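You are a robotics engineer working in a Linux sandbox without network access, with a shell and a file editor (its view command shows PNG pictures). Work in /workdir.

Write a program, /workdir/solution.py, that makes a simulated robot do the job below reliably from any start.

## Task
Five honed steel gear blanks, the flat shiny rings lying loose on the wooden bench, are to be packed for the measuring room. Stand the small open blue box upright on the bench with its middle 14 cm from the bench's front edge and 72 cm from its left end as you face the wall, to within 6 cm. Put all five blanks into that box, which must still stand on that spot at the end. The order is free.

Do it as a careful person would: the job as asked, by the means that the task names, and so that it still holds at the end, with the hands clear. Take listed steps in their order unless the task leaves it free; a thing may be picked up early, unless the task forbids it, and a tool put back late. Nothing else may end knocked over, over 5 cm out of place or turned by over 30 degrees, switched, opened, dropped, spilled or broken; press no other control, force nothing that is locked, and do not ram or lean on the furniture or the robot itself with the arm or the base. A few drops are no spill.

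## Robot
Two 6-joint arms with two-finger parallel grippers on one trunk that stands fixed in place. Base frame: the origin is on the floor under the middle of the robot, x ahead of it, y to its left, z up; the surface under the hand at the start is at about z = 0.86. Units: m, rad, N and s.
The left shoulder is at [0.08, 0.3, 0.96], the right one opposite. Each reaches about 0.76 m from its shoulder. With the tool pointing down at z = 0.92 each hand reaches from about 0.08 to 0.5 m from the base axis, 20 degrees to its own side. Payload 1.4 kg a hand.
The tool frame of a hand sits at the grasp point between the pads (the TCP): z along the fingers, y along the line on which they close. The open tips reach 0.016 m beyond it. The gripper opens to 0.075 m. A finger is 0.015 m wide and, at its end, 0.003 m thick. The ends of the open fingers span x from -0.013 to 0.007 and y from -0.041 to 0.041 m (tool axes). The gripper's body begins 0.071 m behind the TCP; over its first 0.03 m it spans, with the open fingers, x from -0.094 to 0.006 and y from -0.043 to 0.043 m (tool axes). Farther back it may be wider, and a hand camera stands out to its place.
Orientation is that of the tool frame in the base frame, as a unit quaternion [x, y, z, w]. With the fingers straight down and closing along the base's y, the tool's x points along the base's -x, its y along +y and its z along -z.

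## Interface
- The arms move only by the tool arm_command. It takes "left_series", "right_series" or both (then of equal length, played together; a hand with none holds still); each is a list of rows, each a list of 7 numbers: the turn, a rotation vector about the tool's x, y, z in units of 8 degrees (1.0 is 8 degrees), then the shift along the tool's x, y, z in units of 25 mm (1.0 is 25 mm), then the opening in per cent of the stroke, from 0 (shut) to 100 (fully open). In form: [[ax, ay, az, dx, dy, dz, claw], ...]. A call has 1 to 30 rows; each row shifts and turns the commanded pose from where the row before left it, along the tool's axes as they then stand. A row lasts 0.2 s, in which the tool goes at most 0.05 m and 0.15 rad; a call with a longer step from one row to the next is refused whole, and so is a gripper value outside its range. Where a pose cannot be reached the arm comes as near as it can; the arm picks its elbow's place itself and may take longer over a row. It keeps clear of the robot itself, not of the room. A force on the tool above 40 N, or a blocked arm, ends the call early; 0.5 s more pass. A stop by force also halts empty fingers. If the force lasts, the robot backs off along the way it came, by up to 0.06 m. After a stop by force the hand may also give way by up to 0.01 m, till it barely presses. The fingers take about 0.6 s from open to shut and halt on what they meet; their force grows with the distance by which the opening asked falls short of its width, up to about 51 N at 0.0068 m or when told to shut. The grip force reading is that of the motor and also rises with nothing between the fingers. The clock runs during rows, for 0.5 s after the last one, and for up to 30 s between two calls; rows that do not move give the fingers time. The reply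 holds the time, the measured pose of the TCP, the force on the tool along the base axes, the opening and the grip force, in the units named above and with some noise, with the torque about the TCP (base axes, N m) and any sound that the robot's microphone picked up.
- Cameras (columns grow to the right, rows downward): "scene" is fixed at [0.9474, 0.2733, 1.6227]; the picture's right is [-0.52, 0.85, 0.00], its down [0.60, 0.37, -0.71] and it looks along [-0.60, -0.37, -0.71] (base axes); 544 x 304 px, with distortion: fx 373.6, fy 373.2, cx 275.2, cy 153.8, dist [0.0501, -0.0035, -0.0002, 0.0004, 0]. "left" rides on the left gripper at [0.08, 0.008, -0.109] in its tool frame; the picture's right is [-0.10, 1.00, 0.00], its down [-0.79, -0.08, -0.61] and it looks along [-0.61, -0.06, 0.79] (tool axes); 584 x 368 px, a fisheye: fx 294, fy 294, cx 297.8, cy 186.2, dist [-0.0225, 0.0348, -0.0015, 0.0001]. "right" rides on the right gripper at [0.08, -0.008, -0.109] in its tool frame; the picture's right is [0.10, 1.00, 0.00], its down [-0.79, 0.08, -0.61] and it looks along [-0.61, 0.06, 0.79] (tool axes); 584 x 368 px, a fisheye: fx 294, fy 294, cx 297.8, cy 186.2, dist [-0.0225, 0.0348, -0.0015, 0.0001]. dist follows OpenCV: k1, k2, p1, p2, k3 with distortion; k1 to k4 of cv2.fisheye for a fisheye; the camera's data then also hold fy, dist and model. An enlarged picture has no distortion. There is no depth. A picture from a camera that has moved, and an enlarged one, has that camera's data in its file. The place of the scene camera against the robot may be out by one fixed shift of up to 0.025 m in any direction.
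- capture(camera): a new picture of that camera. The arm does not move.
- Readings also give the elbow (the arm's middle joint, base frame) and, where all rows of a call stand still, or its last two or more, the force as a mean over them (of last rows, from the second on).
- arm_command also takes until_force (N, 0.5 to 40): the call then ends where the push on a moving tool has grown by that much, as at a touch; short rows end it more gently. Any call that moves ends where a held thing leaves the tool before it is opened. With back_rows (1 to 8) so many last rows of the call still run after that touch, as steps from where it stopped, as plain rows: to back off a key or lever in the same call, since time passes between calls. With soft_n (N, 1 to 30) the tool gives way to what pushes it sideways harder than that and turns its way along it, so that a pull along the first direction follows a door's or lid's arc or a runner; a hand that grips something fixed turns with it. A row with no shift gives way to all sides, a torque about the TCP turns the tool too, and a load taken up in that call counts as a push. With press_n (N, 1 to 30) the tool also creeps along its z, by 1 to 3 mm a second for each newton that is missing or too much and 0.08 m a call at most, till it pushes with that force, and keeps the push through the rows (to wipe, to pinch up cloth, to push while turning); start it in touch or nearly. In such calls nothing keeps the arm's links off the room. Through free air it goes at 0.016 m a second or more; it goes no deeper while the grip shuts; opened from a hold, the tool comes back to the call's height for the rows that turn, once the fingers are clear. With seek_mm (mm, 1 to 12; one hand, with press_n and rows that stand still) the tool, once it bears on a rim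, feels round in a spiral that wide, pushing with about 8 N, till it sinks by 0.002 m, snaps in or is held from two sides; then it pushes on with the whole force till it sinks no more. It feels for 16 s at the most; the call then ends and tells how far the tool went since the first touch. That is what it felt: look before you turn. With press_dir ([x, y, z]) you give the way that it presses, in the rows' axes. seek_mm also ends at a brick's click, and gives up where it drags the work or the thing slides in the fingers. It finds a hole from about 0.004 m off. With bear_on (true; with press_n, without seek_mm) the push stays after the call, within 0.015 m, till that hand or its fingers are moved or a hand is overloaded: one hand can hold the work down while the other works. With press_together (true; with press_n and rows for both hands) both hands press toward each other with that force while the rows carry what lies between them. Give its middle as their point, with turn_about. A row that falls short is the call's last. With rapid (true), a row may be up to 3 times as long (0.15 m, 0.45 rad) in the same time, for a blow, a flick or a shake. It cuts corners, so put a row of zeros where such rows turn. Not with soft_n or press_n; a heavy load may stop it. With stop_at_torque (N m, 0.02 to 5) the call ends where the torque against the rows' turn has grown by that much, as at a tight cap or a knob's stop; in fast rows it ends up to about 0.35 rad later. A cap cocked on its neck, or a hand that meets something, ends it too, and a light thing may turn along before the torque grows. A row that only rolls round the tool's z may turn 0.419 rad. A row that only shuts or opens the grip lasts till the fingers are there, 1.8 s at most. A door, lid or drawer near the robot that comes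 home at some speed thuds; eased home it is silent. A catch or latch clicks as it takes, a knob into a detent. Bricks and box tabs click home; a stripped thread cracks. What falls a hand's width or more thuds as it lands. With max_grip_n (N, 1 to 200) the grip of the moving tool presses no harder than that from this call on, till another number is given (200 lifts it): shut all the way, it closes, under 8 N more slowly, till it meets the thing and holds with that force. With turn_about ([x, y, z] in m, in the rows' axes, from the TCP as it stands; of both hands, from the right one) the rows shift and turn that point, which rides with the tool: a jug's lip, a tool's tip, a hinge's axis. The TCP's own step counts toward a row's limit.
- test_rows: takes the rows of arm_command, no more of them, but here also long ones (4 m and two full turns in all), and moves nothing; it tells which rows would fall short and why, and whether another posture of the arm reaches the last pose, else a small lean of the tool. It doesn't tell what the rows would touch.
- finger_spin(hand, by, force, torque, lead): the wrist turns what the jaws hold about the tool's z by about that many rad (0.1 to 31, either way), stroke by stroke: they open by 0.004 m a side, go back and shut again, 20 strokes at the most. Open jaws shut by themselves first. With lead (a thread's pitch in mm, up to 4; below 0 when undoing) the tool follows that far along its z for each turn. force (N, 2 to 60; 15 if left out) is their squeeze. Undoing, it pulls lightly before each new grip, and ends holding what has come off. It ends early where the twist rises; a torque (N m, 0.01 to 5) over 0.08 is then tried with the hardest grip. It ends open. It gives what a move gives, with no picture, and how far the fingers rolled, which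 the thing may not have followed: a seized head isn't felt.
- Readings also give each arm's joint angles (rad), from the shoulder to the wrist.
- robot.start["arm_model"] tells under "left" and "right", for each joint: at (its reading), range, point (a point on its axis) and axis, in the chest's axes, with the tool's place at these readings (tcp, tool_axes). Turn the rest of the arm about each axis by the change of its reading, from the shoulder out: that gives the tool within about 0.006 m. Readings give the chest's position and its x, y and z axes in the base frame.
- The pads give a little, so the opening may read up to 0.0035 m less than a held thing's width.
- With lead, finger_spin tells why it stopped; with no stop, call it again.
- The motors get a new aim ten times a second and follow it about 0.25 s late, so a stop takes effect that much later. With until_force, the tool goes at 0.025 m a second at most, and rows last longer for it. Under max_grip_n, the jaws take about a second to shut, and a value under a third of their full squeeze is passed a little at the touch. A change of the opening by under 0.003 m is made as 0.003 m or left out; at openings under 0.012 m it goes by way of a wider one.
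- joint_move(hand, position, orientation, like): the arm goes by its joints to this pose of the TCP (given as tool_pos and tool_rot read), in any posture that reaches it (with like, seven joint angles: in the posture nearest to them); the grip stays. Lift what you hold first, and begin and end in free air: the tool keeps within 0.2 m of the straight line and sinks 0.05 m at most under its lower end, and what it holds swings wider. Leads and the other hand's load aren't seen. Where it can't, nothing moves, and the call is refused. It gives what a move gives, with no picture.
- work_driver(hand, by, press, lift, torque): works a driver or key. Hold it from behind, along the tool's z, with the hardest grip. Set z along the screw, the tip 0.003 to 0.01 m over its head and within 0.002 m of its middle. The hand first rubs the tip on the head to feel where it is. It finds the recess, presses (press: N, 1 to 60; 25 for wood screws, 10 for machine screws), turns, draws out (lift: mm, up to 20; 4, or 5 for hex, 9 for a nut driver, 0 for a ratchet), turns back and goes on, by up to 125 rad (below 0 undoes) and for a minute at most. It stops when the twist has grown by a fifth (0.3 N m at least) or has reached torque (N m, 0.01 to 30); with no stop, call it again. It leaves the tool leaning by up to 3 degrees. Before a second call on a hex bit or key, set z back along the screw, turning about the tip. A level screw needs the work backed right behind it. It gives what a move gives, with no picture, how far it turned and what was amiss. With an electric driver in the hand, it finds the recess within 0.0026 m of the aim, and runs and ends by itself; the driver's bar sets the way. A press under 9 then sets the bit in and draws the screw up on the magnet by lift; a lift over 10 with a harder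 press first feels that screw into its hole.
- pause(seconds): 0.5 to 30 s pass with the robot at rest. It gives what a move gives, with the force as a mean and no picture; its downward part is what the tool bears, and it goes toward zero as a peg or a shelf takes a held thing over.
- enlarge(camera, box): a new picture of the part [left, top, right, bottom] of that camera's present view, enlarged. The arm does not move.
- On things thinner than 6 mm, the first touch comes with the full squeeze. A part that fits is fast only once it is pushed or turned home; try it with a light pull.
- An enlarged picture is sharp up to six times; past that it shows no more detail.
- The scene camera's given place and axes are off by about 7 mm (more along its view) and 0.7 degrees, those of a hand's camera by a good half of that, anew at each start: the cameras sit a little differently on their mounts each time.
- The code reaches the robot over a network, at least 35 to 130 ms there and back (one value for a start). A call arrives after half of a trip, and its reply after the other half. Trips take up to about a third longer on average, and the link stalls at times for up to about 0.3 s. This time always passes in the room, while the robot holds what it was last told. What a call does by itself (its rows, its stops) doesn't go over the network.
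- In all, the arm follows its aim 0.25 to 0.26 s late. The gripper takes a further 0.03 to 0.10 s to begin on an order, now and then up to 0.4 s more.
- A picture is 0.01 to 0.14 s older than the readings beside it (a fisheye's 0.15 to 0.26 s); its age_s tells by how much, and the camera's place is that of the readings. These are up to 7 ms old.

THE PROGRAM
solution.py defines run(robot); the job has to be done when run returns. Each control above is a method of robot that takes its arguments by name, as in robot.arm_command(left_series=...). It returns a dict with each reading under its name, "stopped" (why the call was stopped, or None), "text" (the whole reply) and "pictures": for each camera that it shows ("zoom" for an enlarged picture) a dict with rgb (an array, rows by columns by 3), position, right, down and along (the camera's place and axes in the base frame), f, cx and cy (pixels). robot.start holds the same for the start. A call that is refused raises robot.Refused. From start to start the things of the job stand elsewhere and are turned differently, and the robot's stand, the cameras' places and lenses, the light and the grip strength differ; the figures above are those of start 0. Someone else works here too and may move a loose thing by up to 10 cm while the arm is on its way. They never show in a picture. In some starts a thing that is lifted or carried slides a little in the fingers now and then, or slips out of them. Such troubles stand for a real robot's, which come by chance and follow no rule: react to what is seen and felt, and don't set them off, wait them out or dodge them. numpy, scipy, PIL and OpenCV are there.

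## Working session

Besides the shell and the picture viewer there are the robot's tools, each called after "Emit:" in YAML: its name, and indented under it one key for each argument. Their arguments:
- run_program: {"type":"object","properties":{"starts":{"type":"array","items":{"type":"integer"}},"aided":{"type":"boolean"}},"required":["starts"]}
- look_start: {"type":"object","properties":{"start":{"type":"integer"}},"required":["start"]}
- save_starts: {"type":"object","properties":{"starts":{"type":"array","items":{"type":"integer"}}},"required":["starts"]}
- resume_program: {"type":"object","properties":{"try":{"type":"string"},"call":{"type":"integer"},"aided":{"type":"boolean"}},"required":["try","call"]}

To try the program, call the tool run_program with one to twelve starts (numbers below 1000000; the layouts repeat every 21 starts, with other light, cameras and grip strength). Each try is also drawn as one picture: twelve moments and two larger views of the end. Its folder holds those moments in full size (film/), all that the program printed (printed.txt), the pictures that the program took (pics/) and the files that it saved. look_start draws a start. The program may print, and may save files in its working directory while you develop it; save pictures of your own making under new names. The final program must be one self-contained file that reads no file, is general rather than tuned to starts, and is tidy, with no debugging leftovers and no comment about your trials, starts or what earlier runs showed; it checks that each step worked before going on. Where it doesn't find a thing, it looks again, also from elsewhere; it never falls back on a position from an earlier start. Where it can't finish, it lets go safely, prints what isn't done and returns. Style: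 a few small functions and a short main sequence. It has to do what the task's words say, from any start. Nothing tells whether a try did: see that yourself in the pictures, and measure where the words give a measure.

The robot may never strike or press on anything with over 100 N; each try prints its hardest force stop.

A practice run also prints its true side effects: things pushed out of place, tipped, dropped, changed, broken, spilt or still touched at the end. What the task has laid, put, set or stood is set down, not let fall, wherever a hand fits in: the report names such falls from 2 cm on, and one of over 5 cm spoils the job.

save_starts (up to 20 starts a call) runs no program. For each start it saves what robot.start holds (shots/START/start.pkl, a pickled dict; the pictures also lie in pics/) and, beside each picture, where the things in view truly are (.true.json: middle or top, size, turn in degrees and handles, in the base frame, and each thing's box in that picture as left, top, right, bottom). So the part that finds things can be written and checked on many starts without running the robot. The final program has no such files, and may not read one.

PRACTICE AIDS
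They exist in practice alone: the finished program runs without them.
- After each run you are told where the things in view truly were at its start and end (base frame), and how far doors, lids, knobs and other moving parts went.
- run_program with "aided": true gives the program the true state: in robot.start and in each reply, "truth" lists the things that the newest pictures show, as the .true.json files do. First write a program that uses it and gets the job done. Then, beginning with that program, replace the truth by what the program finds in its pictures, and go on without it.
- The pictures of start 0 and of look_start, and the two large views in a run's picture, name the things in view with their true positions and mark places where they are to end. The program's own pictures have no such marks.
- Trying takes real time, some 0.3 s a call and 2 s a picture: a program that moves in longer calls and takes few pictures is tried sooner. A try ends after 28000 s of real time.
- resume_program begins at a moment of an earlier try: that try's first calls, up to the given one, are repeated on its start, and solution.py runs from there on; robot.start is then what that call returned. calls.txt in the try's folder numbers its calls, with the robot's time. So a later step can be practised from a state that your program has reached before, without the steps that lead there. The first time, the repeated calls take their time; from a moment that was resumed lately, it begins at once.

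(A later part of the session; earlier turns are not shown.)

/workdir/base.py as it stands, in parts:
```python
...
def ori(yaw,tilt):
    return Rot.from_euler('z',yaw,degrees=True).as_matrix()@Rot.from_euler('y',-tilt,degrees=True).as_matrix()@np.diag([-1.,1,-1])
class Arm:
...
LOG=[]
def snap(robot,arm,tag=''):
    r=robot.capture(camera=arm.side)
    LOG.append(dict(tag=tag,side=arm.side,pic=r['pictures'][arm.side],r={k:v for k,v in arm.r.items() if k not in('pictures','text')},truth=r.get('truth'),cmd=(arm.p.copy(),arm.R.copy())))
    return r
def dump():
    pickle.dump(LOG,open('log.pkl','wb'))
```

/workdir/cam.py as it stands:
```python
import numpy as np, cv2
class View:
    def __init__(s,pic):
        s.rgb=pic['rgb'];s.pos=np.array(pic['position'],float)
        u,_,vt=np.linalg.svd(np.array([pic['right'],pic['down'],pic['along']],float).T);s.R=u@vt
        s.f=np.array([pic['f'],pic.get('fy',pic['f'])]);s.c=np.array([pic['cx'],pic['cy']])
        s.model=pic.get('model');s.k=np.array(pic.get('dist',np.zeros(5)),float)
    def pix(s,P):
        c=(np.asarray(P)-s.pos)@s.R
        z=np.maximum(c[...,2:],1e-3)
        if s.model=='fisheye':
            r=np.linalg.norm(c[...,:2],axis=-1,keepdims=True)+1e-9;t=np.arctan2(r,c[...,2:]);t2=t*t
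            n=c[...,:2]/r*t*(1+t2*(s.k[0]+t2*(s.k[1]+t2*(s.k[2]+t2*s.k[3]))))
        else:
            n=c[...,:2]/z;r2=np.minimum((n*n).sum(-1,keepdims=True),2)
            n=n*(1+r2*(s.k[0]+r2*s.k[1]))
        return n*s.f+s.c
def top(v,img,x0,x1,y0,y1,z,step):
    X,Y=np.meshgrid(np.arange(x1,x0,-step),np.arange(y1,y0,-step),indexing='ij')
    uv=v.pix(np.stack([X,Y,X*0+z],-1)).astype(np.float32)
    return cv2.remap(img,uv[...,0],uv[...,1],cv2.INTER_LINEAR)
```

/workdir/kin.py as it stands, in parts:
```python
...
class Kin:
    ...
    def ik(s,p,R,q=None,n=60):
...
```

View /workdir/viz/a.png

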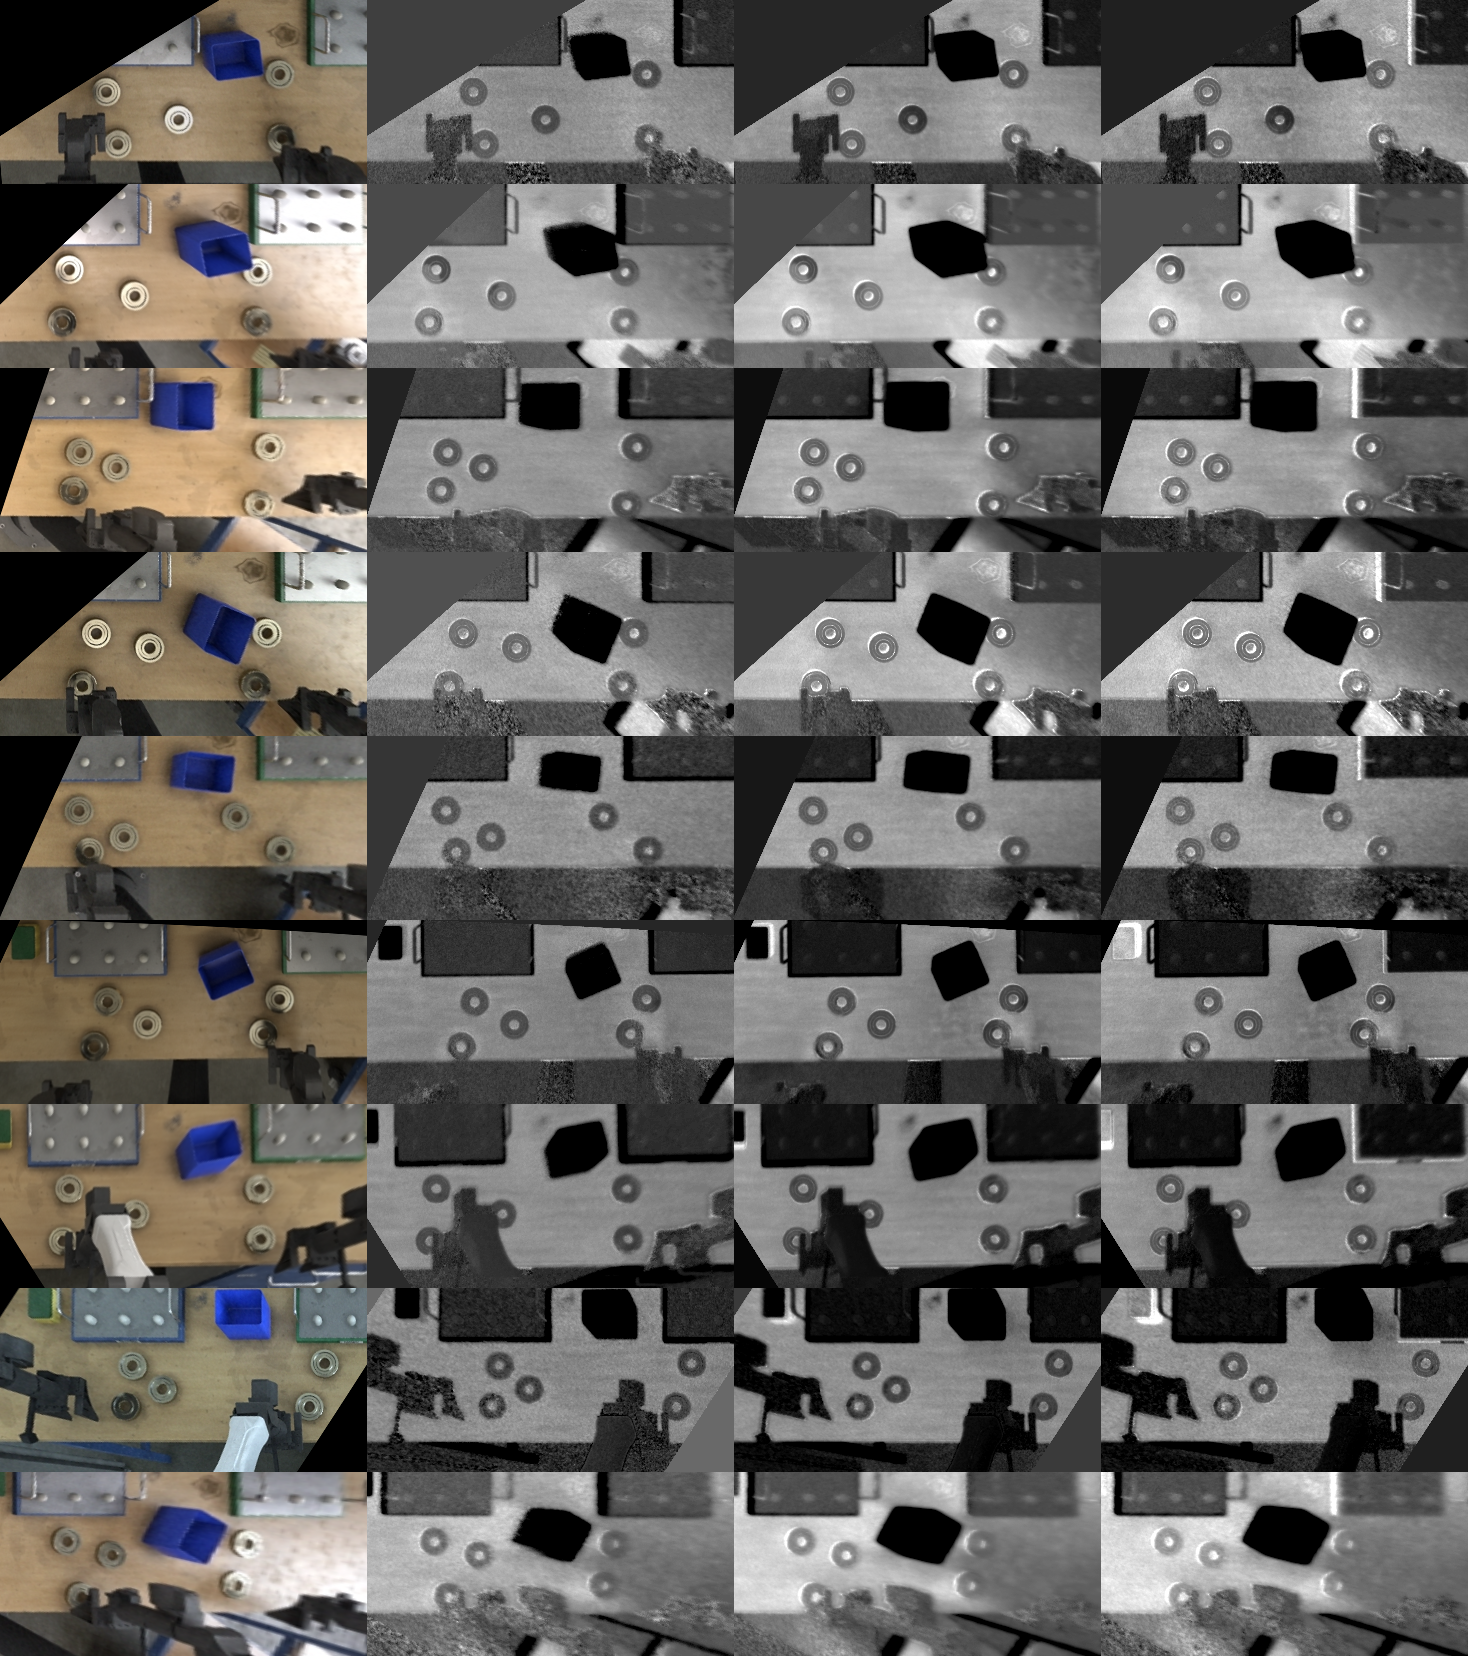

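```bash
cd /workdir; cat > feat2.py <<'E'
from cam import *
import pickle
L=[l for l in pickle.load(open('runs/004_start7/log.pkl','rb')) if l['tag']=='ring']
rows=[]
ims=[L[i]['pic']['rgb'][10:190,170:430] for i in [12,13,17,22]]+[cv2.imread('runs/003_start8/pics/013_zoom.png')[110:290,170:430,::-1]]
for t in ims:
    t=t[::-1,::-1]
    l=np.log(t.astype(np.float32)+8)
    f=[l[...,0]-l[...,1],l[...,0]-l[...,2]]
    m=[np.median(x) for x in f]
    rows.append(np.hstack([t[...,::-1]]+[cv2.cvtColor(np.clip(128+(x-mm)*k,0,255).astype(np.uint8),cv2.COLOR_GRAY2BGR) for x,mm,k in zip(f,m,[600,300,500])]))
cv2.imwrite('viz/a.png',cv2.resize(np.vstack(rows),None,fx=2,fy=2,interpolation=cv2.INTER_CUBIC))
E
python3 feat2.py
```

```text
(no output)
```

View /workdir/viz/a.png

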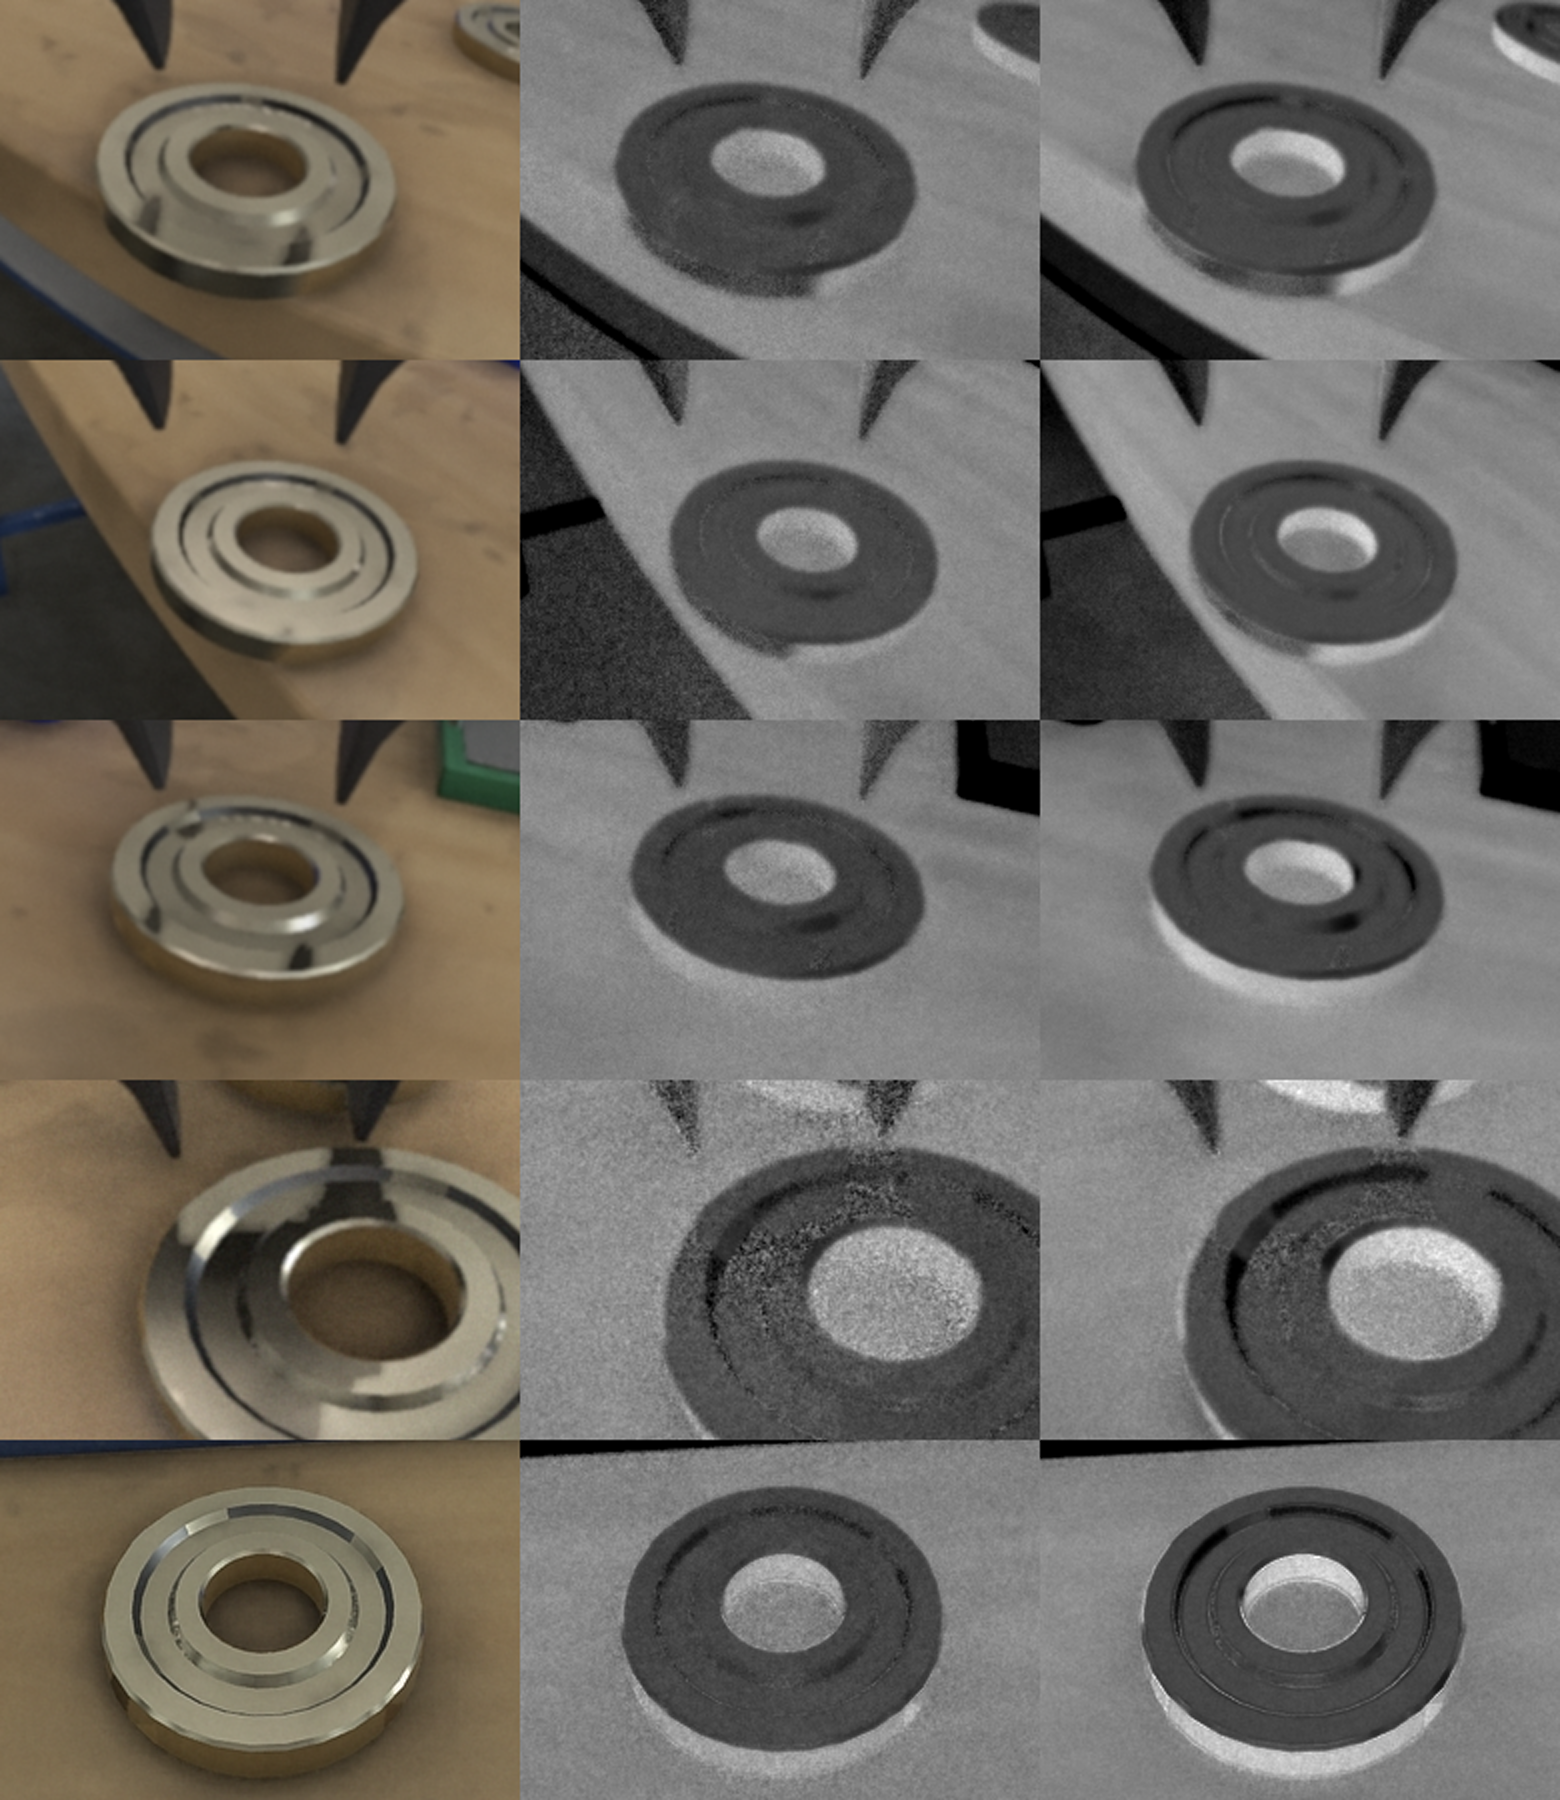

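```bash
cd /workdir; cat > fitr.py <<'E'
from cam import *
from scipy.spatial.transform import Rotation as Rot
from scipy import ndimage as ndi
import pickle
np.set_printoptions(precision=4,suppress=True,linewidth=160)
def warm(v):
    l=np.log(cv2.GaussianBlur(v.rgb.astype(np.float32),(0,0),0.7)+8)
    return l[...,0]-0.6*l[...,1]-0.4*l[...,2]
def sample(img,uv):
    uv=uv.astype(np.float32)
    return cv2.remap(img,uv[...,0],uv[...,1],cv2.INTER_LINEAR,borderMode=cv2.BORDER_CONSTANT,borderValue=np.nan)
def fit(v,feat,model,x0,sig,spans,floor=0.04):
    x=x0.copy()
    for span in spans:
        P,T,D=model(x)
        u=v.pix(P);t=v.pix(P+1e-4*T)-u;n=np.c_[-t[:,1],t[:,0]];n/=np.linalg.norm(n,axis=1)[:,None]
        n*=np.sign(((v.pix(P+1e-4*D)-u)*n).sum(1))[:,None]
        s=np.arange(-span-3,span+3.01,0.5)
        prof=sample(feat,u[:,None]+s[None,:,None]*n[:,None])
        g=np.nan_to_num(ndi.gaussian_filter1d(prof,2,axis=1,order=1,truncate=3)*5)[:,6:-6];s=s[6:-6]
        k=np.clip(np.argmax(g*(1-0.4*(s/span)**2),1),1,len(s)-2);i=np.arange(len(k))
        a,b,c=g[i,k-1],g[i,k],g[i,k+1]
        off=s[k]+0.5*np.clip(0.5*(a-c)/np.minimum(a-2*b+c,-1e-6),-1,1)
        w0=np.clip(b/floor-0.5,0,1);e=u+off[:,None]*n
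        for it in range(4):
            f=lambda x:((v.pix(model(x)[0])-e)*n).sum(1)
            r=f(x);J=np.stack([(f(x+d)-r)/d.sum() for d in np.diag(sig*1e-3)],1)
            w=w0/(1+(r/max(0.7,span/4))**2)**2 if it else w0/(1+(r/(span/2))**2)
            x=x-np.linalg.solve(J.T@(J*w[:,None])/4+np.diag(1/sig**2),J.T@(w*r)/4+(x-x0)/sig**2)
    r=f(x)
    return x,np.mean((np.abs(r)<1.2)*w0),e,r,w0
A=np.linspace(0,2*np.pi,72,endpoint=False);C=np.c_[np.cos(A),np.sin(A),0*A];Tn=np.c_[-np.sin(A),np.cos(A),0*A]
def ring(x,rb=0.0155,hb=0.001):
    if len(x)>5: rb,hb=x[5:]
    R=Rot.from_rotvec([x[3],x[4],0]).as_matrix()
    P=np.r_[C*0.0418,C[::2]*rb+[0,0,hb]]
    return P@R.T+x[:3],np.r_[Tn,Tn[::2]]@R.T,np.r_[C,-C[::2]]@R.T
if __name__=='__main__':
    L=[l for l in pickle.load(open('runs/004_start7/log.pkl','rb')) if l['tag']=='ring']
    T=np.array([[0.434,0.166],[0.602,0.24],[0.42,-0.159],[0.592,-0.226],[0.54,0.121]])
    for j,l in enumerate(L):
        v=View(l['pic']);F=warm(v)
        for c in T:
            c=np.r_[c,0.871];d=np.linalg.norm(c-v.pos);u=v.pix(c)
            if d>0.25 or not(60<u[0]<520 and 40<u[1]<150):continue
            x,q,e,r,w=fit(v,F,ring,np.r_[c,0,0,0.0155,0.001],np.array([.02,.02,.02,.1,.1,.003,.003]),[20,14,8,5,3,3])
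            p=np.array(l['r'][l['side']+'_tool_pos'])
            Rc=Rot.from_rotvec([x[3],x[4],0]).as_matrix()
            tcp=c+Rc.T@(p-x[:3])
            print(j,l['side'],'d %.3f q %.2f'%(d,q),'dpos',(x[:3]-c)*1000,'tilt',np.degrees(x[3:5]).round(1),'bore',(x[5:]*1000).round(2),'tcp err',((tcp-p)*1000).round(1))
E
python3 fitr.py
```

```text
5 left d 0.230 q 1.00 dpos [12.4628  1.19   -5.1912] tilt [ 0.4 -4.2] bore [15.2   0.15] tcp err [-4.9 -0.4  1.9]
11 right d 0.183 q 0.66 dpos [ -2.8755   2.719  -13.5422] tilt [3.4 0.1] bore [14.42  2.12] tcp err [ 2.8  1.6 13.5]
12 right d 0.153 q 0.91 dpos [  2.4097   3.261  -12.8487] tilt [3.6 2.8] bore [15.23  0.27] tcp err [-4.7 -0.4 12.8]
13 right d 0.175 q 0.91 dpos [ -4.2349   4.3132 -12.5196] tilt [3.4 3.4] bore [15.02  0.11] tcp err [ 0.6 -0.7 11.6]
14 right d 0.182 q 0.91 dpos [  4.2251   1.643  -14.1197] tilt [3.3 2.2] bore [15.09  0.24] tcp err [-6.8  2.3 13.2]
16 right d 0.187 q 1.00 dpos [  3.8555   2.7462 -13.1004] tilt [4.1 1.9] bore [14.99  0.16] tcp err [-6.4  2.7 12.1]
17 right d 0.156 q 1.00 dpos [  5.3013   1.3901 -11.77  ] tilt [4.1 1.9] bore [15.1   0.17] tcp err [-6.9  1.9 11.4]
18 right d 0.174 q 0.99 dpos [ -0.1599   4.0887 -11.1442] tilt [4.2 2.6] bore [15.07  0.28] tcp err [-2.5  0.1 10.3]
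19 right d 0.183 q 0.98 dpos [  6.1397   1.4639 -11.927 ] tilt [3.9 1.7] bore [14.87  0.17] tcp err [-8.3  3.3 11.1]
20 left d 0.215 q 0.99 dpos [12.6971 -9.9362  3.4508] tilt [ 0.4 -4.6] bore [15.3  -0.38] tcp err [-5.1 10.6 -1.4]
21 left d 0.118 q 0.79 dpos [10.1786 -6.6193  0.1062] tilt [-0.6 -4.9] bore [15.58  0.06] tcp err [-7.6  6.3 -3.7]
22 left d 0.099 q 0.69 dpos [ 9.4304 -6.1923 -1.322 ] tilt [-0.1 -4.8] bore [15.57 -0.06] tcp err [-8.5  6.2 -3. ]
23 left d 0.111 q 0.80 dpos [ 9.3392 -6.7532  1.0741] tilt [ 0.9 -4.5] bore [15.74 -0.44] tcp err [-8.   7.  -4.3]
24 left d 0.126 q 0.89 dpos [ 9.2669 -8.1089 -0.3824] tilt [-0.3 -4.5] bore [15.42 -0.01] tcp err [-7.   7.9 -3. ]
24 left d 0.218 q 0.12 dpos [-20.1433   4.931   11.4487] tilt [-4.7 12.8] bore [17.37 -3.03] tcp err [ 19.4  -5.2 -40.6]
```

```bash
cd /workdir; (cat base.py; sed -n '3,/^def ori/p' kin.py | head -n -1) > solution.py; cat >> solution.py <<'E'
def run(robot):
    rng=np.random.default_rng(1)
    A={s:Arm(robot,s) for s in('left','right')}
    K={s:Kin(robot.start['arm_model'][s],np.array(robot.start['chest position'])) for s in A}
    LOG.append(dict(tag='start',model=robot.start['arm_model'],truth=robot.start['truth']))
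    def go(a,p,R,claw=100,tag='move'):
        q,ok=K[a.side].ik(np.array(p),R)
        if not ok or q[2]<0.4: print('skip',p);return False
        a.go(p,R,claw=claw,still=1)
        LOG.append(dict(tag='move',side=a.side,cmd=(a.p.copy(),a.R.copy()),r={k:v for k,v in a.r.items() if k not in('pictures','truth')}))
        return True
    for s,a in A.items(): go(a,a.p+[0,0,0.1],ori(0,15))
    T=[t for t in robot.start['truth'] if 'blank' in t['name']]
    for s,a in A.items():
        sg=1 if s=='left' else -1
        for t in T:
            p=np.array(t['centre'])
            if p[1]*sg<0: continue
            b=np.degrees(np.arctan2(p[1]-0.3*sg,p[0]-0.06))
            for dz,dy,tl,back in [(0.11,0,15,0.07),(0.05,0,28,0.0),(0.05,35,25,0.0),(0.05,-35,35,0.0)]:
                R=ori(b+dy,tl)
                if go(a,p+[-back,0,dz],R,claw=rng.choice([30,60,100]).item()):
                    r=robot.enlarge(camera=s,box=[140,0,450,240])
                    LOG.append(dict(tag='ring',side=s,pic=r['pictures']['zoom'],r={k:v for k,v in a.r.items() if k not in('pictures','text')},truth=r['truth'],c=p))
            go(a,p+[-0.07,0,0.11],ori(b,20))
        for i in range(8): go(a,a.p+rng.normal(0,0.005,3),a.R)
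        go(a,[0.38,0.3*sg,1.0],ori(0,20))
    a=A['left']
    for p,R in [([0.36,0.5,1.0],ori(45,15)),([0.32,0.62,1.0],ori(60,15)),([0.36,0.62,1.0],ori(20,15))]:
        go(a,p,R);snap(robot,a,'corner')
    go(a,[0.38,0.3,1.0],ori(0,20))
    r=a.go([0.7,0.3,1.0],ori(0,20));print(r['text'])
    dump()
E
```

```text
(no output)
```

Emit:
run_program:
  starts: [1,11,13,26]
  aided: true

```text
start 1: the program ran to its end; ended at 84 s after 73 calls; force stops 0; side effects: none; picture: runs/005_start1/film.png
truly, at the start (base frame, m): sample box middle [0.674, -0.128, 0.9], turned 23.0 degrees; honed gear blank middle [0.438, 0.257, 0.866], turned -142.0 degrees; honed gear blank middle [0.569, 0.216, 0.866], turned -132.0 degrees; honed gear blank middle [0.469, -0.241, 0.866], turned 89.0 degrees; honed gear blank middle [0.571, -0.29, 0.866], turned 90.0 degrees; honed gear blank middle [0.501, 0.1, 0.866], turned 90.0 degrees; green peg tray middle [0.751, -0.465, 0.893], turned -90.0 degrees; top bench drawer middle [0.596, -0.62, 0.71], slid to 0.0 (shut 0.0, open 0.42)
truly, at the end (base frame, m): sample box middle [0.674, -0.128, 0.9], turned 23.0 degrees; checking bench top top [0.79, -0.13, 0.86], turned 90.0 degrees; honed gear blank middle [0.438, 0.257, 0.866], turned -142.0 degrees; honed gear blank middle [0.569, 0.216, 0.866], turned -132.0 degrees; honed gear blank middle [0.469, -0.241, 0.866], turned 89.0 degrees; honed gear blank middle [0.571, -0.29, 0.866], turned 90.0 degrees; honed gear blank middle [0.501, 0.1, 0.866], turned 90.0 degrees; blue peg tray middle [0.751, 0.205, 0.893], turned -90.0 degrees; sponge middle [0.751, 0.45, 0.876]; chip brush middle [0.801, 0.58, 0.89], turned -180.0 degrees; green peg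 tray middle [0.751, -0.465, 0.893], turned -90.0 degrees
truly, parts that move: top bench drawer slides from 0 (shut) to 420 (open) mm: 0 at the start, 0 to 0 on the way, 0 at the end; parts scale tare button slides from 0 (shut) to 2 (open) mm: -0 at the start, -0 to -0 on the way, -0 at the end; gauge plunger slides from 0 (shut) to 28 (open) mm: -0 at the start, -0 to -0 on the way, -0 at the end; demagnetiser switch turns from 0 (shut) to 90 (open) degrees: 0 at the start, 0 to 0 on the way, 0 at the end
-0.003 ] [-0.1468  0.7725 -0.3312] F [4.4, 0.1, 2.0] w 0.0749 0.1 None []
right t 67.9 cmd [ 0.4851 -0.2898  0.9741] err [ 0.0004  0.0018 -0.0035] [-0.148   0.8855 -0.331 ] F [4.9, 0.5, 2.0] w 0.0749 0.0 None []
right t 68.8 cmd [ 0.4853 -0.2923  0.9771] err [-0.0002  0.0026 -0.0065] [-0.1491  0.9985 -0.3309] F [0.1, -0.4, -1.6] w 0.0749 0.0 None []
right t 69.8 cmd [ 0.4898 -0.2907  0.973 ] err [-0.0032  0.0013 -0.0011] [-0.1468  0.7725 -0.3312] F [-2.5, 0.8, -1.9] w 0.0749 0.0 None []
right t 70.7 cmd [ 0.4934 -0.2932  0.9774] err [-0.0004  0.0014  0.0022] [-0.2472 -0.5096 -0.351 ] F [-5.6, 0.4, -1.4] w 0.0749 0.0 None []
right t 71.7 cmd [ 0.4881 -0.2886  0.9773] err [ 0.001  -0.0012 -0.0025] [-0.1633  0.4141 -0.2179] F [3.5, -0.7, 1.0] w 0.0749 0.1 None []
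right t 73.2 cmd [ 0.38 -0.3   1.  ] err [0.0036 0.0034 0.001 ] [-0.2257 -0.3944 -0.0398] F [3.3, 0.1, 1.1] w 0.0749 0.0 None []
left t 75.4 cmd [0.36 0.5  1.  ] err [ 0.0001 -0.0026 -0.0005] [-0.199  -0.223  -0.5996] F [-4.8, -4.0, -3.4] w 0.0749 0.0 None []
left t 77.2 cmd [0.32 0.62 1.  ] err [ 0.0031  0.001  -0.0008] [ 0.1564 -0.309  -0.0617] F [-3.0, -4.5, -2.7] w 0.0749 0.1 None []
left t 79.2 cmd [0.36 0.62 1.  ] err [-0.0009 -0.0005  0.0024] [ 0.1449 -0.279   0.4701] F [-4.7, -4.1, -2.8] w 0.0749 0.0 None []
left t 82.2 cmd [0.38 0.3  1.  ] err [ 0.0008 -0.0014  0.0012] [-0.4118  0.4157 -0.3054] F [2.7, 0.2, 2.1] w 0.0749 0.1 None []
left t 84.2 cmd [0.7 0.3 1. ] err [-0.1461  0.0003  0.007 ] [-0.3187 -0.9788 -0.1726] F [-3.1, 0.0, -1.6] w 0.0749 0.2 None []
time: 84.2
left_tool_pos: [0.5539, 0.3003, 1.007]
left_tool_rot: [0.001, 0.983, -0.003, 0.182]
left_contact_force: [-3.1, 0.0, -1.6]
left_ft_torque: [-0.01, -0.05, -0.02]
left_grip_width: 0.0749
left_finger_force: 0.2
left_joint angles: [-0.003, 0.955, 0.0, 0.293, 1.527, 1.562, -0.005]
left_elbow: [0.2951, 0.301, 1.1127]
left hand out of reach, approached as far as the arm can: row 7 (row 7: joint 4 at its end (1 is at the shoulder); short by 0.027 m and 0.0 rad)
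right_tool_pos: [0.3832, -0.2968, 1.0007]
right_tool_rot: [0.0, 0.984, -0.002, 0.176]
right_contact_force: [2.9, -0.1, 1.5]
right_ft_torque: [0.0, -0.08, -0.05]
right_grip_width: 0.0749
right_finger_force: 0.0
right_joint angles: [0.012, 0.035, 0.0, 1.707, 1.045, 1.578, 0.009]
right_elbow: [0.0889, -0.2999, 1.224]
left joints allow a turn about the tool's z of: [2.094, -2.094]
chest position: [0.0001, -0.0002, 0.96]
chest axes: [[1.0, 0.0, 0.0], [0.0, 1.0, 0.0], [0.0, 0.0, 1.0]]

start 11: the program ran to its end; ended at 89 s after 73 calls; force stops 0; side effects: none; picture: runs/005_start11/film.png
truly, at the start (base frame, m): sample box middle [0.678, 0.069, 0.9], turned -89.0 degrees; checking bench top top [0.74, 0.02, 0.86], turned 90.0 degrees; honed gear blank middle [0.421, 0.345, 0.866], turned 174.0 degrees; honed gear blank middle [0.535, 0.327, 0.866], turned 172.0 degrees; honed gear blank middle [0.381, -0.196, 0.866], turned 120.0 degrees; honed gear blank middle [0.551, -0.223, 0.866], turned -174.0 degrees; honed gear blank middle [0.49, 0.222, 0.866], turned 90.0 degrees; top bench drawer middle [0.546, -0.47, 0.71], slid to 0.0 (shut 0.0, open 0.42); green peg tray middle [0.74, -0.343, 0.893], turned -90.0 degrees; middle bench drawer middle [0.539, -0.47, 0.512], slid to 0.0 (shut 0.0, open 0.42); blue peg tray middle [0.74, 0.327, 0.893], turned -90.0 degrees
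truly, at the end (base frame, m): sample box middle [0.678, 0.069, 0.9], turned -89.0 degrees; honed gear blank middle [0.421, 0.345, 0.866], turned 174.0 degrees; honed gear blank middle [0.535, 0.327, 0.866], turned 172.0 degrees; honed gear blank middle [0.381, -0.196, 0.866], turned 120.0 degrees; honed gear blank middle [0.551, -0.223, 0.866], turned -174.0 degrees; honed gear blank middle [0.49, 0.222, 0.866], turned 90.0 degrees; blue peg tray middle [0.74, 0.327, 0.893], turned -90.0 degrees; sponge middle [0.74, 0.572, 0.876]; top bench drawer middle [0.546, -0.47, 0.71], slid to 0.0 (shut 0.0, open 0.42); green peg tray middle [0.74, -0.343, 0.893], turned -90.0 degrees; parts scale tare button middle [0.914, 0.177, 0.879], slid to -0.0 (shut 0.0, open 0.002)
truly, parts that move: top bench drawer slides from 0 (shut) to 420 (open) mm: 0 at the start, 0 to 0 on the way, 0 at the end; middle bench drawer slides from 0 (shut) to 420 (open) mm: 0 at the start, 0 to 0 on the way, 0 at the end; parts scale tare button slides from 0 (shut) to 2 (open) mm: -0 at the start, -0 to -0 on the way, -0 at the end; demagnetiser switch turns from 0 (shut) to 90 (open) degrees: 0 at the start, 0 to 0 on the way, 0 at the end
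] err [ 0.0006 -0.0004 -0.0031] [-0.297   0.58   -0.2227] F [5.8, 1.2, 0.8] w 0.075 0.0 None []
right t 71.3 cmd [ 0.4651 -0.2228  0.9741] err [ 0.0009 -0.001  -0.0033] [-0.3058  0.6926 -0.2212] F [4.9, 1.0, 2.2] w 0.075 0.0 None []
right t 72.3 cmd [ 0.4653 -0.2253  0.9771] err [ 0.0004  0.0002 -0.0058] [-0.3058  0.6926 -0.2212] F [0.8, 1.4, -1.2] w 0.075 0.0 None []
right t 73.3 cmd [ 0.4698 -0.2237  0.973 ] err [-0.0029 -0.0012 -0.0011] [-0.2882  0.4675 -0.2242] F [-4.3, -0.5, -1.5] w 0.075 0.1 None []
right t 74.3 cmd [ 0.4734 -0.2262  0.9774] err [-0.0008 -0.0011  0.0022] [-0.0651 -0.6869 -0.3148] F [-4.8, -0.5, -1.6] w 0.075 0.1 None []
right t 75.3 cmd [ 0.4681 -0.2216  0.9773] err [ 0.0014 -0.0034 -0.0003] [-0.1105 -0.1045 -0.3158] F [2.7, -0.5, 0.6] w 0.075 0.0 None []
right t 77.1 cmd [ 0.38 -0.3   1.  ] err [ 0.0016  0.0011 -0.0012] [-0.1327  0.077   0.0929] F [3.9, 0.4, 1.8] w 0.075 0.1 None []
left t 79.3 cmd [0.36 0.5  1.  ] err [0.0003 0.0007 0.0022] [ 0.0067 -0.3837 -0.7022] F [-3.4, -3.0, -2.8] w 0.075 0.1 None []
left t 81.4 cmd [0.32 0.62 1.  ] err [0.0014 0.0002 0.0038] [ 0.41   -0.2937 -0.0432] F [-4.9, -6.3, -3.7] w 0.075 0.0 None []
left t 83.5 cmd [0.36 0.62 1.  ] err [0.0003 0.0007 0.0029] [ 0.4806 -0.2198  0.5142] F [-2.9, -2.7, -3.0] w 0.075 0.0 None []
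left t 86.6 cmd [0.38 0.3  1.  ] err [0.0023 0.0012 0.0013] [-0.372   0.4157 -0.5312] F [-1.5, 1.3, -0.8] w 0.075 0.1 None []
left t 88.6 cmd [0.7 0.3 1. ] err [-0.146   0.0018  0.0013] [-0.3919 -0.1687 -0.4184] F [-1.0, 0.7, -1.3] w 0.075 0.2 None []
time: 88.6
left_tool_pos: [0.554, 0.3018, 1.0013]
left_tool_rot: [0.003, 0.984, -0.004, 0.175]
left_contact_force: [-1.0, 0.7, -1.3]
left_ft_torque: [-0.05, -0.05, -0.05]
left_grip_width: 0.075
left_finger_force: 0.2
left_joint angles: [-0.005, 0.969, 0.0, 0.29, 1.531, 1.56, -0.01]
left_elbow: [0.298, 0.3011, 1.1102]
left hand out of reach, approached as far as the arm can: row 7 (row 7: joint 4 at its end (1 is at the shoulder); short by 0.026 m and 0.0 rad)
right_tool_pos: [0.3812, -0.2991, 0.9985]
right_tool_rot: [0.0, 0.985, -0.001, 0.173]
right_contact_force: [2.2, 0.7, 0.9]
right_ft_torque: [-0.03, 0.02, -0.03]
right_grip_width: 0.075
right_finger_force: 0.0
right_joint angles: [0.003, 0.035, 0.0, 1.714, 1.045, 1.574, 0.003]
right_elbow: [0.0889, -0.3002, 1.2239]
left joints allow a turn about the tool's z of: [2.094, -2.094]
chest position: [-0.0002, 0.0, 0.9602]
chest axes: [[1.0, 0.0, 0.0], [0.0, 1.0, 0.0], [0.0, 0.0, 1.0]]

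start 13: the program ran to its end; ended at 85 s after 73 calls; force stops 0; side effects: none; picture: runs/005_start13/film.png
truly, at the start (base frame, m): sample box middle [0.631, -0.06, 0.9], turned -112.0 degrees; checking bench top top [0.79, -0.13, 0.86], turned 90.0 degrees; honed gear blank middle [0.439, 0.303, 0.866], turned 160.0 degrees; honed gear blank middle [0.59, 0.262, 0.866], turned -97.0 degrees; honed gear blank middle [0.444, -0.198, 0.866], turned -115.0 degrees; honed gear blank middle [0.595, -0.23, 0.866], turned -176.0 degrees; honed gear blank middle [0.55, 0.108, 0.866], turned 175.0 degrees; blue peg tray middle [0.79, 0.24, 0.893], turned -90.0 degrees; green peg tray middle [0.79, -0.43, 0.893], turned -90.0 degrees; top bench drawer middle [0.596, -0.62, 0.71], slid to 0.0 (shut 0.0, open 0.42); sponge middle [0.79, 0.485, 0.876]
truly, at the end (base frame, m): sample box middle [0.631, -0.06, 0.9], turned -112.0 degrees; checking bench top top [0.79, -0.13, 0.86], turned 90.0 degrees; honed gear blank middle [0.439, 0.303, 0.866], turned 160.0 degrees; honed gear blank middle [0.59, 0.262, 0.866], turned -97.0 degrees; honed gear blank middle [0.444, -0.198, 0.866], turned -115.0 degrees; honed gear blank middle [0.595, -0.23, 0.866], turned -176.0 degrees; honed gear blank middle [0.55, 0.108, 0.866], turned 175.0 degrees; blue peg tray middle [0.79, 0.24, 0.893], turned -90.0 degrees; sponge middle [0.79, 0.485, 0.876]; chip brush middle [0.801, 0.58, 0.89], turned -180.0 degrees; green peg tray middle [0.79, -0.43, 0.893], turned -90.0 degrees
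truly, parts that move: top bench drawer slides from 0 (shut) to 420 (open) mm: 0 at the start, 0 to 0 on the way, 0 at the end; parts scale tare button slides from 0 (shut) to 2 (open) mm: -0 at the start, -0 to -0 on the way, -0 at the end; gauge plunger slides from 0 (shut) to 28 (open) mm: -0 at the start, -0 to -0 on the way, -0 at the end; demagnetiser switch turns from 0 (shut) to 90 (open) degrees: 0 at the start, 0 to 0 on the way, 0 at the end
001 -0.0051] [-0.3581  0.7124 -0.4064] F [7.1, 1.3, 2.4] w 0.0748 0.0 None []
right t 68.9 cmd [ 0.5091 -0.2298  0.9741] err [-0.     -0.0007 -0.0055] [-0.3581  0.7124 -0.4064] F [10.6, 1.1, 3.4] w 0.0748 0.0 None []
right t 69.8 cmd [ 0.5093 -0.2323  0.9771] err [-0.001   0.001  -0.0088] [-0.3729  0.938  -0.4039] F [-0.6, -0.3, -0.8] w 0.0748 0.0 None []
right t 70.8 cmd [ 0.5138 -0.2307  0.973 ] err [-0.001  -0.      0.0008] [-0.298  -0.2083 -0.4092] F [-5.0, -0.1, -2.2] w 0.0748 0.2 None []
right t 71.7 cmd [ 0.5174 -0.2332  0.9774] err [-0.0003  0.0003  0.0025] [-0.135  -0.67   -0.4999] F [-9.8, -0.9, -4.2] w 0.0748 0.1 None []
right t 72.6 cmd [ 0.5121 -0.2286  0.9773] err [ 0.001  -0.0021 -0.0044] [-0.3631  0.4857 -0.2962] F [10.4, 1.4, 3.8] w 0.0748 0.1 None []
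right t 74.6 cmd [ 0.38 -0.3   1.  ] err [ 0.0008  0.0018 -0.0018] [-0.0531  0.4352 -0.3583] F [3.9, 0.5, 2.3] w 0.0748 0.1 None []
left t 76.7 cmd [0.36 0.5  1.  ] err [ 0.0016  0.0004 -0.0001] [-0.0767 -0.5574 -0.4684] F [-3.7, -2.4, -2.5] w 0.075 0.1 None []
left t 78.5 cmd [0.32 0.62 1.  ] err [0.0011 0.0003 0.0017] [ 0.2034 -0.1333 -0.1964] F [-1.2, -2.3, -1.1] w 0.075 0.1 None []
left t 80.5 cmd [0.36 0.62 1.  ] err [-0.0015  0.0022  0.0025] [0.5501 0.0385 0.514 ] F [-4.8, -5.1, -3.0] w 0.075 0.0 None []
left t 83.5 cmd [0.38 0.3  1.  ] err [ 0.0017  0.0009 -0.0002] [-0.4317  0.4157 -0.1925] F [4.0, 0.1, 1.5] w 0.075 0.0 None []
left t 85.4 cmd [0.7 0.3 1. ] err [-0.134   0.0015  0.0058] [-0.4316 -3.429  -0.1925] F [-4.1, 1.6, -1.5] w 0.075 0.1 None []
time: 85.4
left_tool_pos: [0.566, 0.3015, 1.0058]
left_tool_rot: [0.001, 0.979, -0.004, 0.203]
left_contact_force: [-4.1, 1.6, -1.5]
left_ft_torque: [-0.04, -0.48, -0.03]
left_grip_width: 0.075
left_finger_force: 0.1
left_joint angles: [-0.005, 0.956, 0.0, 0.305, 1.47, 1.56, -0.007]
left_elbow: [0.2961, 0.3011, 1.1122]
left hand out of reach, approached as far as the arm can: row 7 (row 7: joint 4 at its end (1 is at the shoulder); short by 0.03 m and 0.0 rad)
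right_tool_pos: [0.3805, -0.2984, 0.9981]
right_tool_rot: [0.003, 0.986, -0.001, 0.17]
right_contact_force: [4.3, 0.2, 1.8]
right_ft_torque: [-0.04, 0.0, -0.06]
right_grip_width: 0.0748
right_finger_force: 0.1
right_joint angles: [0.007, 0.037, 0.0, 1.712, 1.051, 1.578, 0.012]
right_elbow: [0.0899, -0.2999, 1.2239]
left joints allow a turn about the tool's z of: [2.094, -2.094]
chest position: [-0.0001, 0.0001, 0.9601]
chest axes: [[1.0, 0.0, 0.0], [0.0, 1.0, 0.0], [0.0, 0.0, 1.0]]

start 26: the program ran to its end; ended at 86 s after 73 calls; force stops 0; side effects: none; picture: runs/005_start26/film.png
truly, at the start (base frame, m): sample box middle [0.646, -0.053, 0.9], turned 11.0 degrees; honed gear blank middle [0.407, 0.359, 0.866], turned -14.0 degrees; honed gear blank middle [0.563, 0.338, 0.866], turned -126.0 degrees; honed gear blank middle [0.403, -0.226, 0.866], turned -64.0 degrees; honed gear blank middle [0.553, -0.225, 0.866], turned -62.0 degrees; honed gear blank middle [0.484, 0.144, 0.866], turned -38.0 degrees; top bench drawer middle [0.546, -0.57, 0.71], slid to 0.0 (shut 0.0, open 0.42); blue peg tray middle [0.74, 0.295, 0.893], turned -90.0 degrees; green peg tray middle [0.74, -0.375, 0.893], turned -90.0 degrees
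truly, at the end (base frame, m): sample box middle [0.646, -0.053, 0.9], turned 11.0 degrees; honed gear blank middle [0.407, 0.359, 0.866], turned -14.0 degrees; honed gear blank middle [0.563, 0.338, 0.866], turned -126.0 degrees; honed gear blank middle [0.403, -0.226, 0.866], turned -64.0 degrees; honed gear blank middle [0.553, -0.225, 0.866], turned -62.0 degrees; honed gear blank middle [0.484, 0.144, 0.866], turned -38.0 degrees; blue peg tray middle [0.74, 0.295, 0.893], turned -90.0 degrees; sponge middle [0.74, 0.54, 0.876]; green peg tray middle [0.74, -0.375, 0.893], turned -90.0 degrees; chip brush middle [0.751, 0.63, 0.89], turned -180.0 degrees; top bench drawer middle [0.546, -0.57, 0.71], slid to 0.0 (shut 0.0, open 0.42)
truly, parts that move: top bench drawer slides from 0 (shut) to 420 (open) mm: 0 at the start, 0 to 0 on the way, 0 at the end; parts scale tare button slides from 0 (shut) to 2 (open) mm: -0 at the start, -0 to -0 on the way, -0 at the end; gauge plunger slides from 0 (shut) to 28 (open) mm: -0 at the start, -0 to -0 on the way, -0 at the end; demagnetiser switch turns from 0 (shut) to 90 (open) degrees: 0 at the start, 0 to 0 on the way, 0 at the end
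012 -0.0027] [-0.1322  0.7065 -0.2764] F [5.2, 0.9, 2.4] w 0.0749 0.1 None []
right t 69.2 cmd [ 0.4671 -0.2248  0.9741] err [ 0.0008 -0.0009 -0.0036] [-0.1322  0.7065 -0.2764] F [6.1, 1.1, 1.9] w 0.0749 0.0 None []
right t 70.1 cmd [ 0.4673 -0.2273  0.9771] err [ 0.0007  0.0005 -0.0062] [-0.2163  0.5869 -0.4102] F [3.1, 1.1, 0.6] w 0.0749 0.1 None []
right t 71.1 cmd [ 0.4718 -0.2257  0.973 ] err [-0.0034 -0.0009 -0.0023] [-0.2163  0.5869 -0.4102] F [-1.3, -0.2, -1.1] w 0.0749 0.0 None []
right t 72.0 cmd [ 0.4754 -0.2282  0.9774] err [-0.0017  0.0009  0.0029] [-0.0072 -0.6824 -0.3899] F [-5.1, 0.4, -1.9] w 0.0749 0.0 None []
right t 73.0 cmd [ 0.4701 -0.2236  0.9773] err [ 0.0006 -0.0015 -0.0003] [-0.0909 -0.1027 -0.1657] F [2.8, 0.7, 1.9] w 0.0749 0.0 None []
right t 74.8 cmd [ 0.38 -0.3   1.  ] err [ 0.0008  0.0016 -0.0001] [-0.239  -0.1487 -0.6237] F [2.6, 0.8, 1.6] w 0.0749 0.0 None []
left t 76.9 cmd [0.36 0.5  1.  ] err [ 0.0008 -0.0005  0.0001] [-0.0803 -0.1738 -0.6909] F [-2.1, -1.5, -2.2] w 0.0749 0.0 None []
left t 78.7 cmd [0.32 0.62 1.  ] err [0.0001 0.0001 0.0009] [ 0.3018 -0.0764 -0.1835] F [-4.4, -4.7, -3.5] w 0.0749 0.1 None []
left t 80.8 cmd [0.36 0.62 1.  ] err [-0.0007  0.0017  0.0016] [0.3363 0.1162 0.2637] F [-5.1, -5.7, -5.0] w 0.0749 0.1 None []
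left t 83.8 cmd [0.38 0.3  1.  ] err [ 0.      0.0007 -0.0017] [-0.5443  0.7739 -0.2123] F [3.4, 0.5, 1.4] w 0.0749 0.1 None []
left t 85.7 cmd [0.7 0.3 1. ] err [-0.1294  0.0006  0.0043] [-0.5245 -4.1255 -0.3252] F [-3.2, 0.0, -1.5] w 0.0749 0.1 None []
time: 85.7
left_tool_pos: [0.5706, 0.3006, 1.0043]
left_tool_rot: [0.002, 0.978, -0.005, 0.209]
left_contact_force: [-3.2, 0.0, -1.5]
left_ft_torque: [-0.07, -0.54, -0.06]
left_grip_width: 0.0749
left_finger_force: 0.1
left_joint angles: [-0.003, 0.969, 0.0, 0.291, 1.461, 1.56, -0.005]
left_elbow: [0.2981, 0.301, 1.1099]
left hand out of reach, approached as far as the arm can: row 7 (row 7: joint 4 at its end (1 is at the shoulder); short by 0.029 m and 0.0 rad)
right_tool_pos: [0.3804, -0.2987, 0.9996]
right_tool_rot: [0.005, 0.985, -0.003, 0.175]
right_contact_force: [3.0, 1.2, 1.0]
right_ft_torque: [-0.04, 0.0, -0.02]
right_grip_width: 0.0749
right_finger_force: 0.0
right_joint angles: [0.007, 0.026, 0.0, 1.719, 1.044, 1.58, 0.014]
right_elbow: [0.087, -0.2998, 1.224]
left joints allow a turn about the tool's z of: [2.094, -2.094]
chest position: [0.0003, -0.0002, 0.9599]
chest axes: [[1.0, 0.0, 0.0], [0.0, 1.0, 0.0], [0.0, 0.0, 1.0]]
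```

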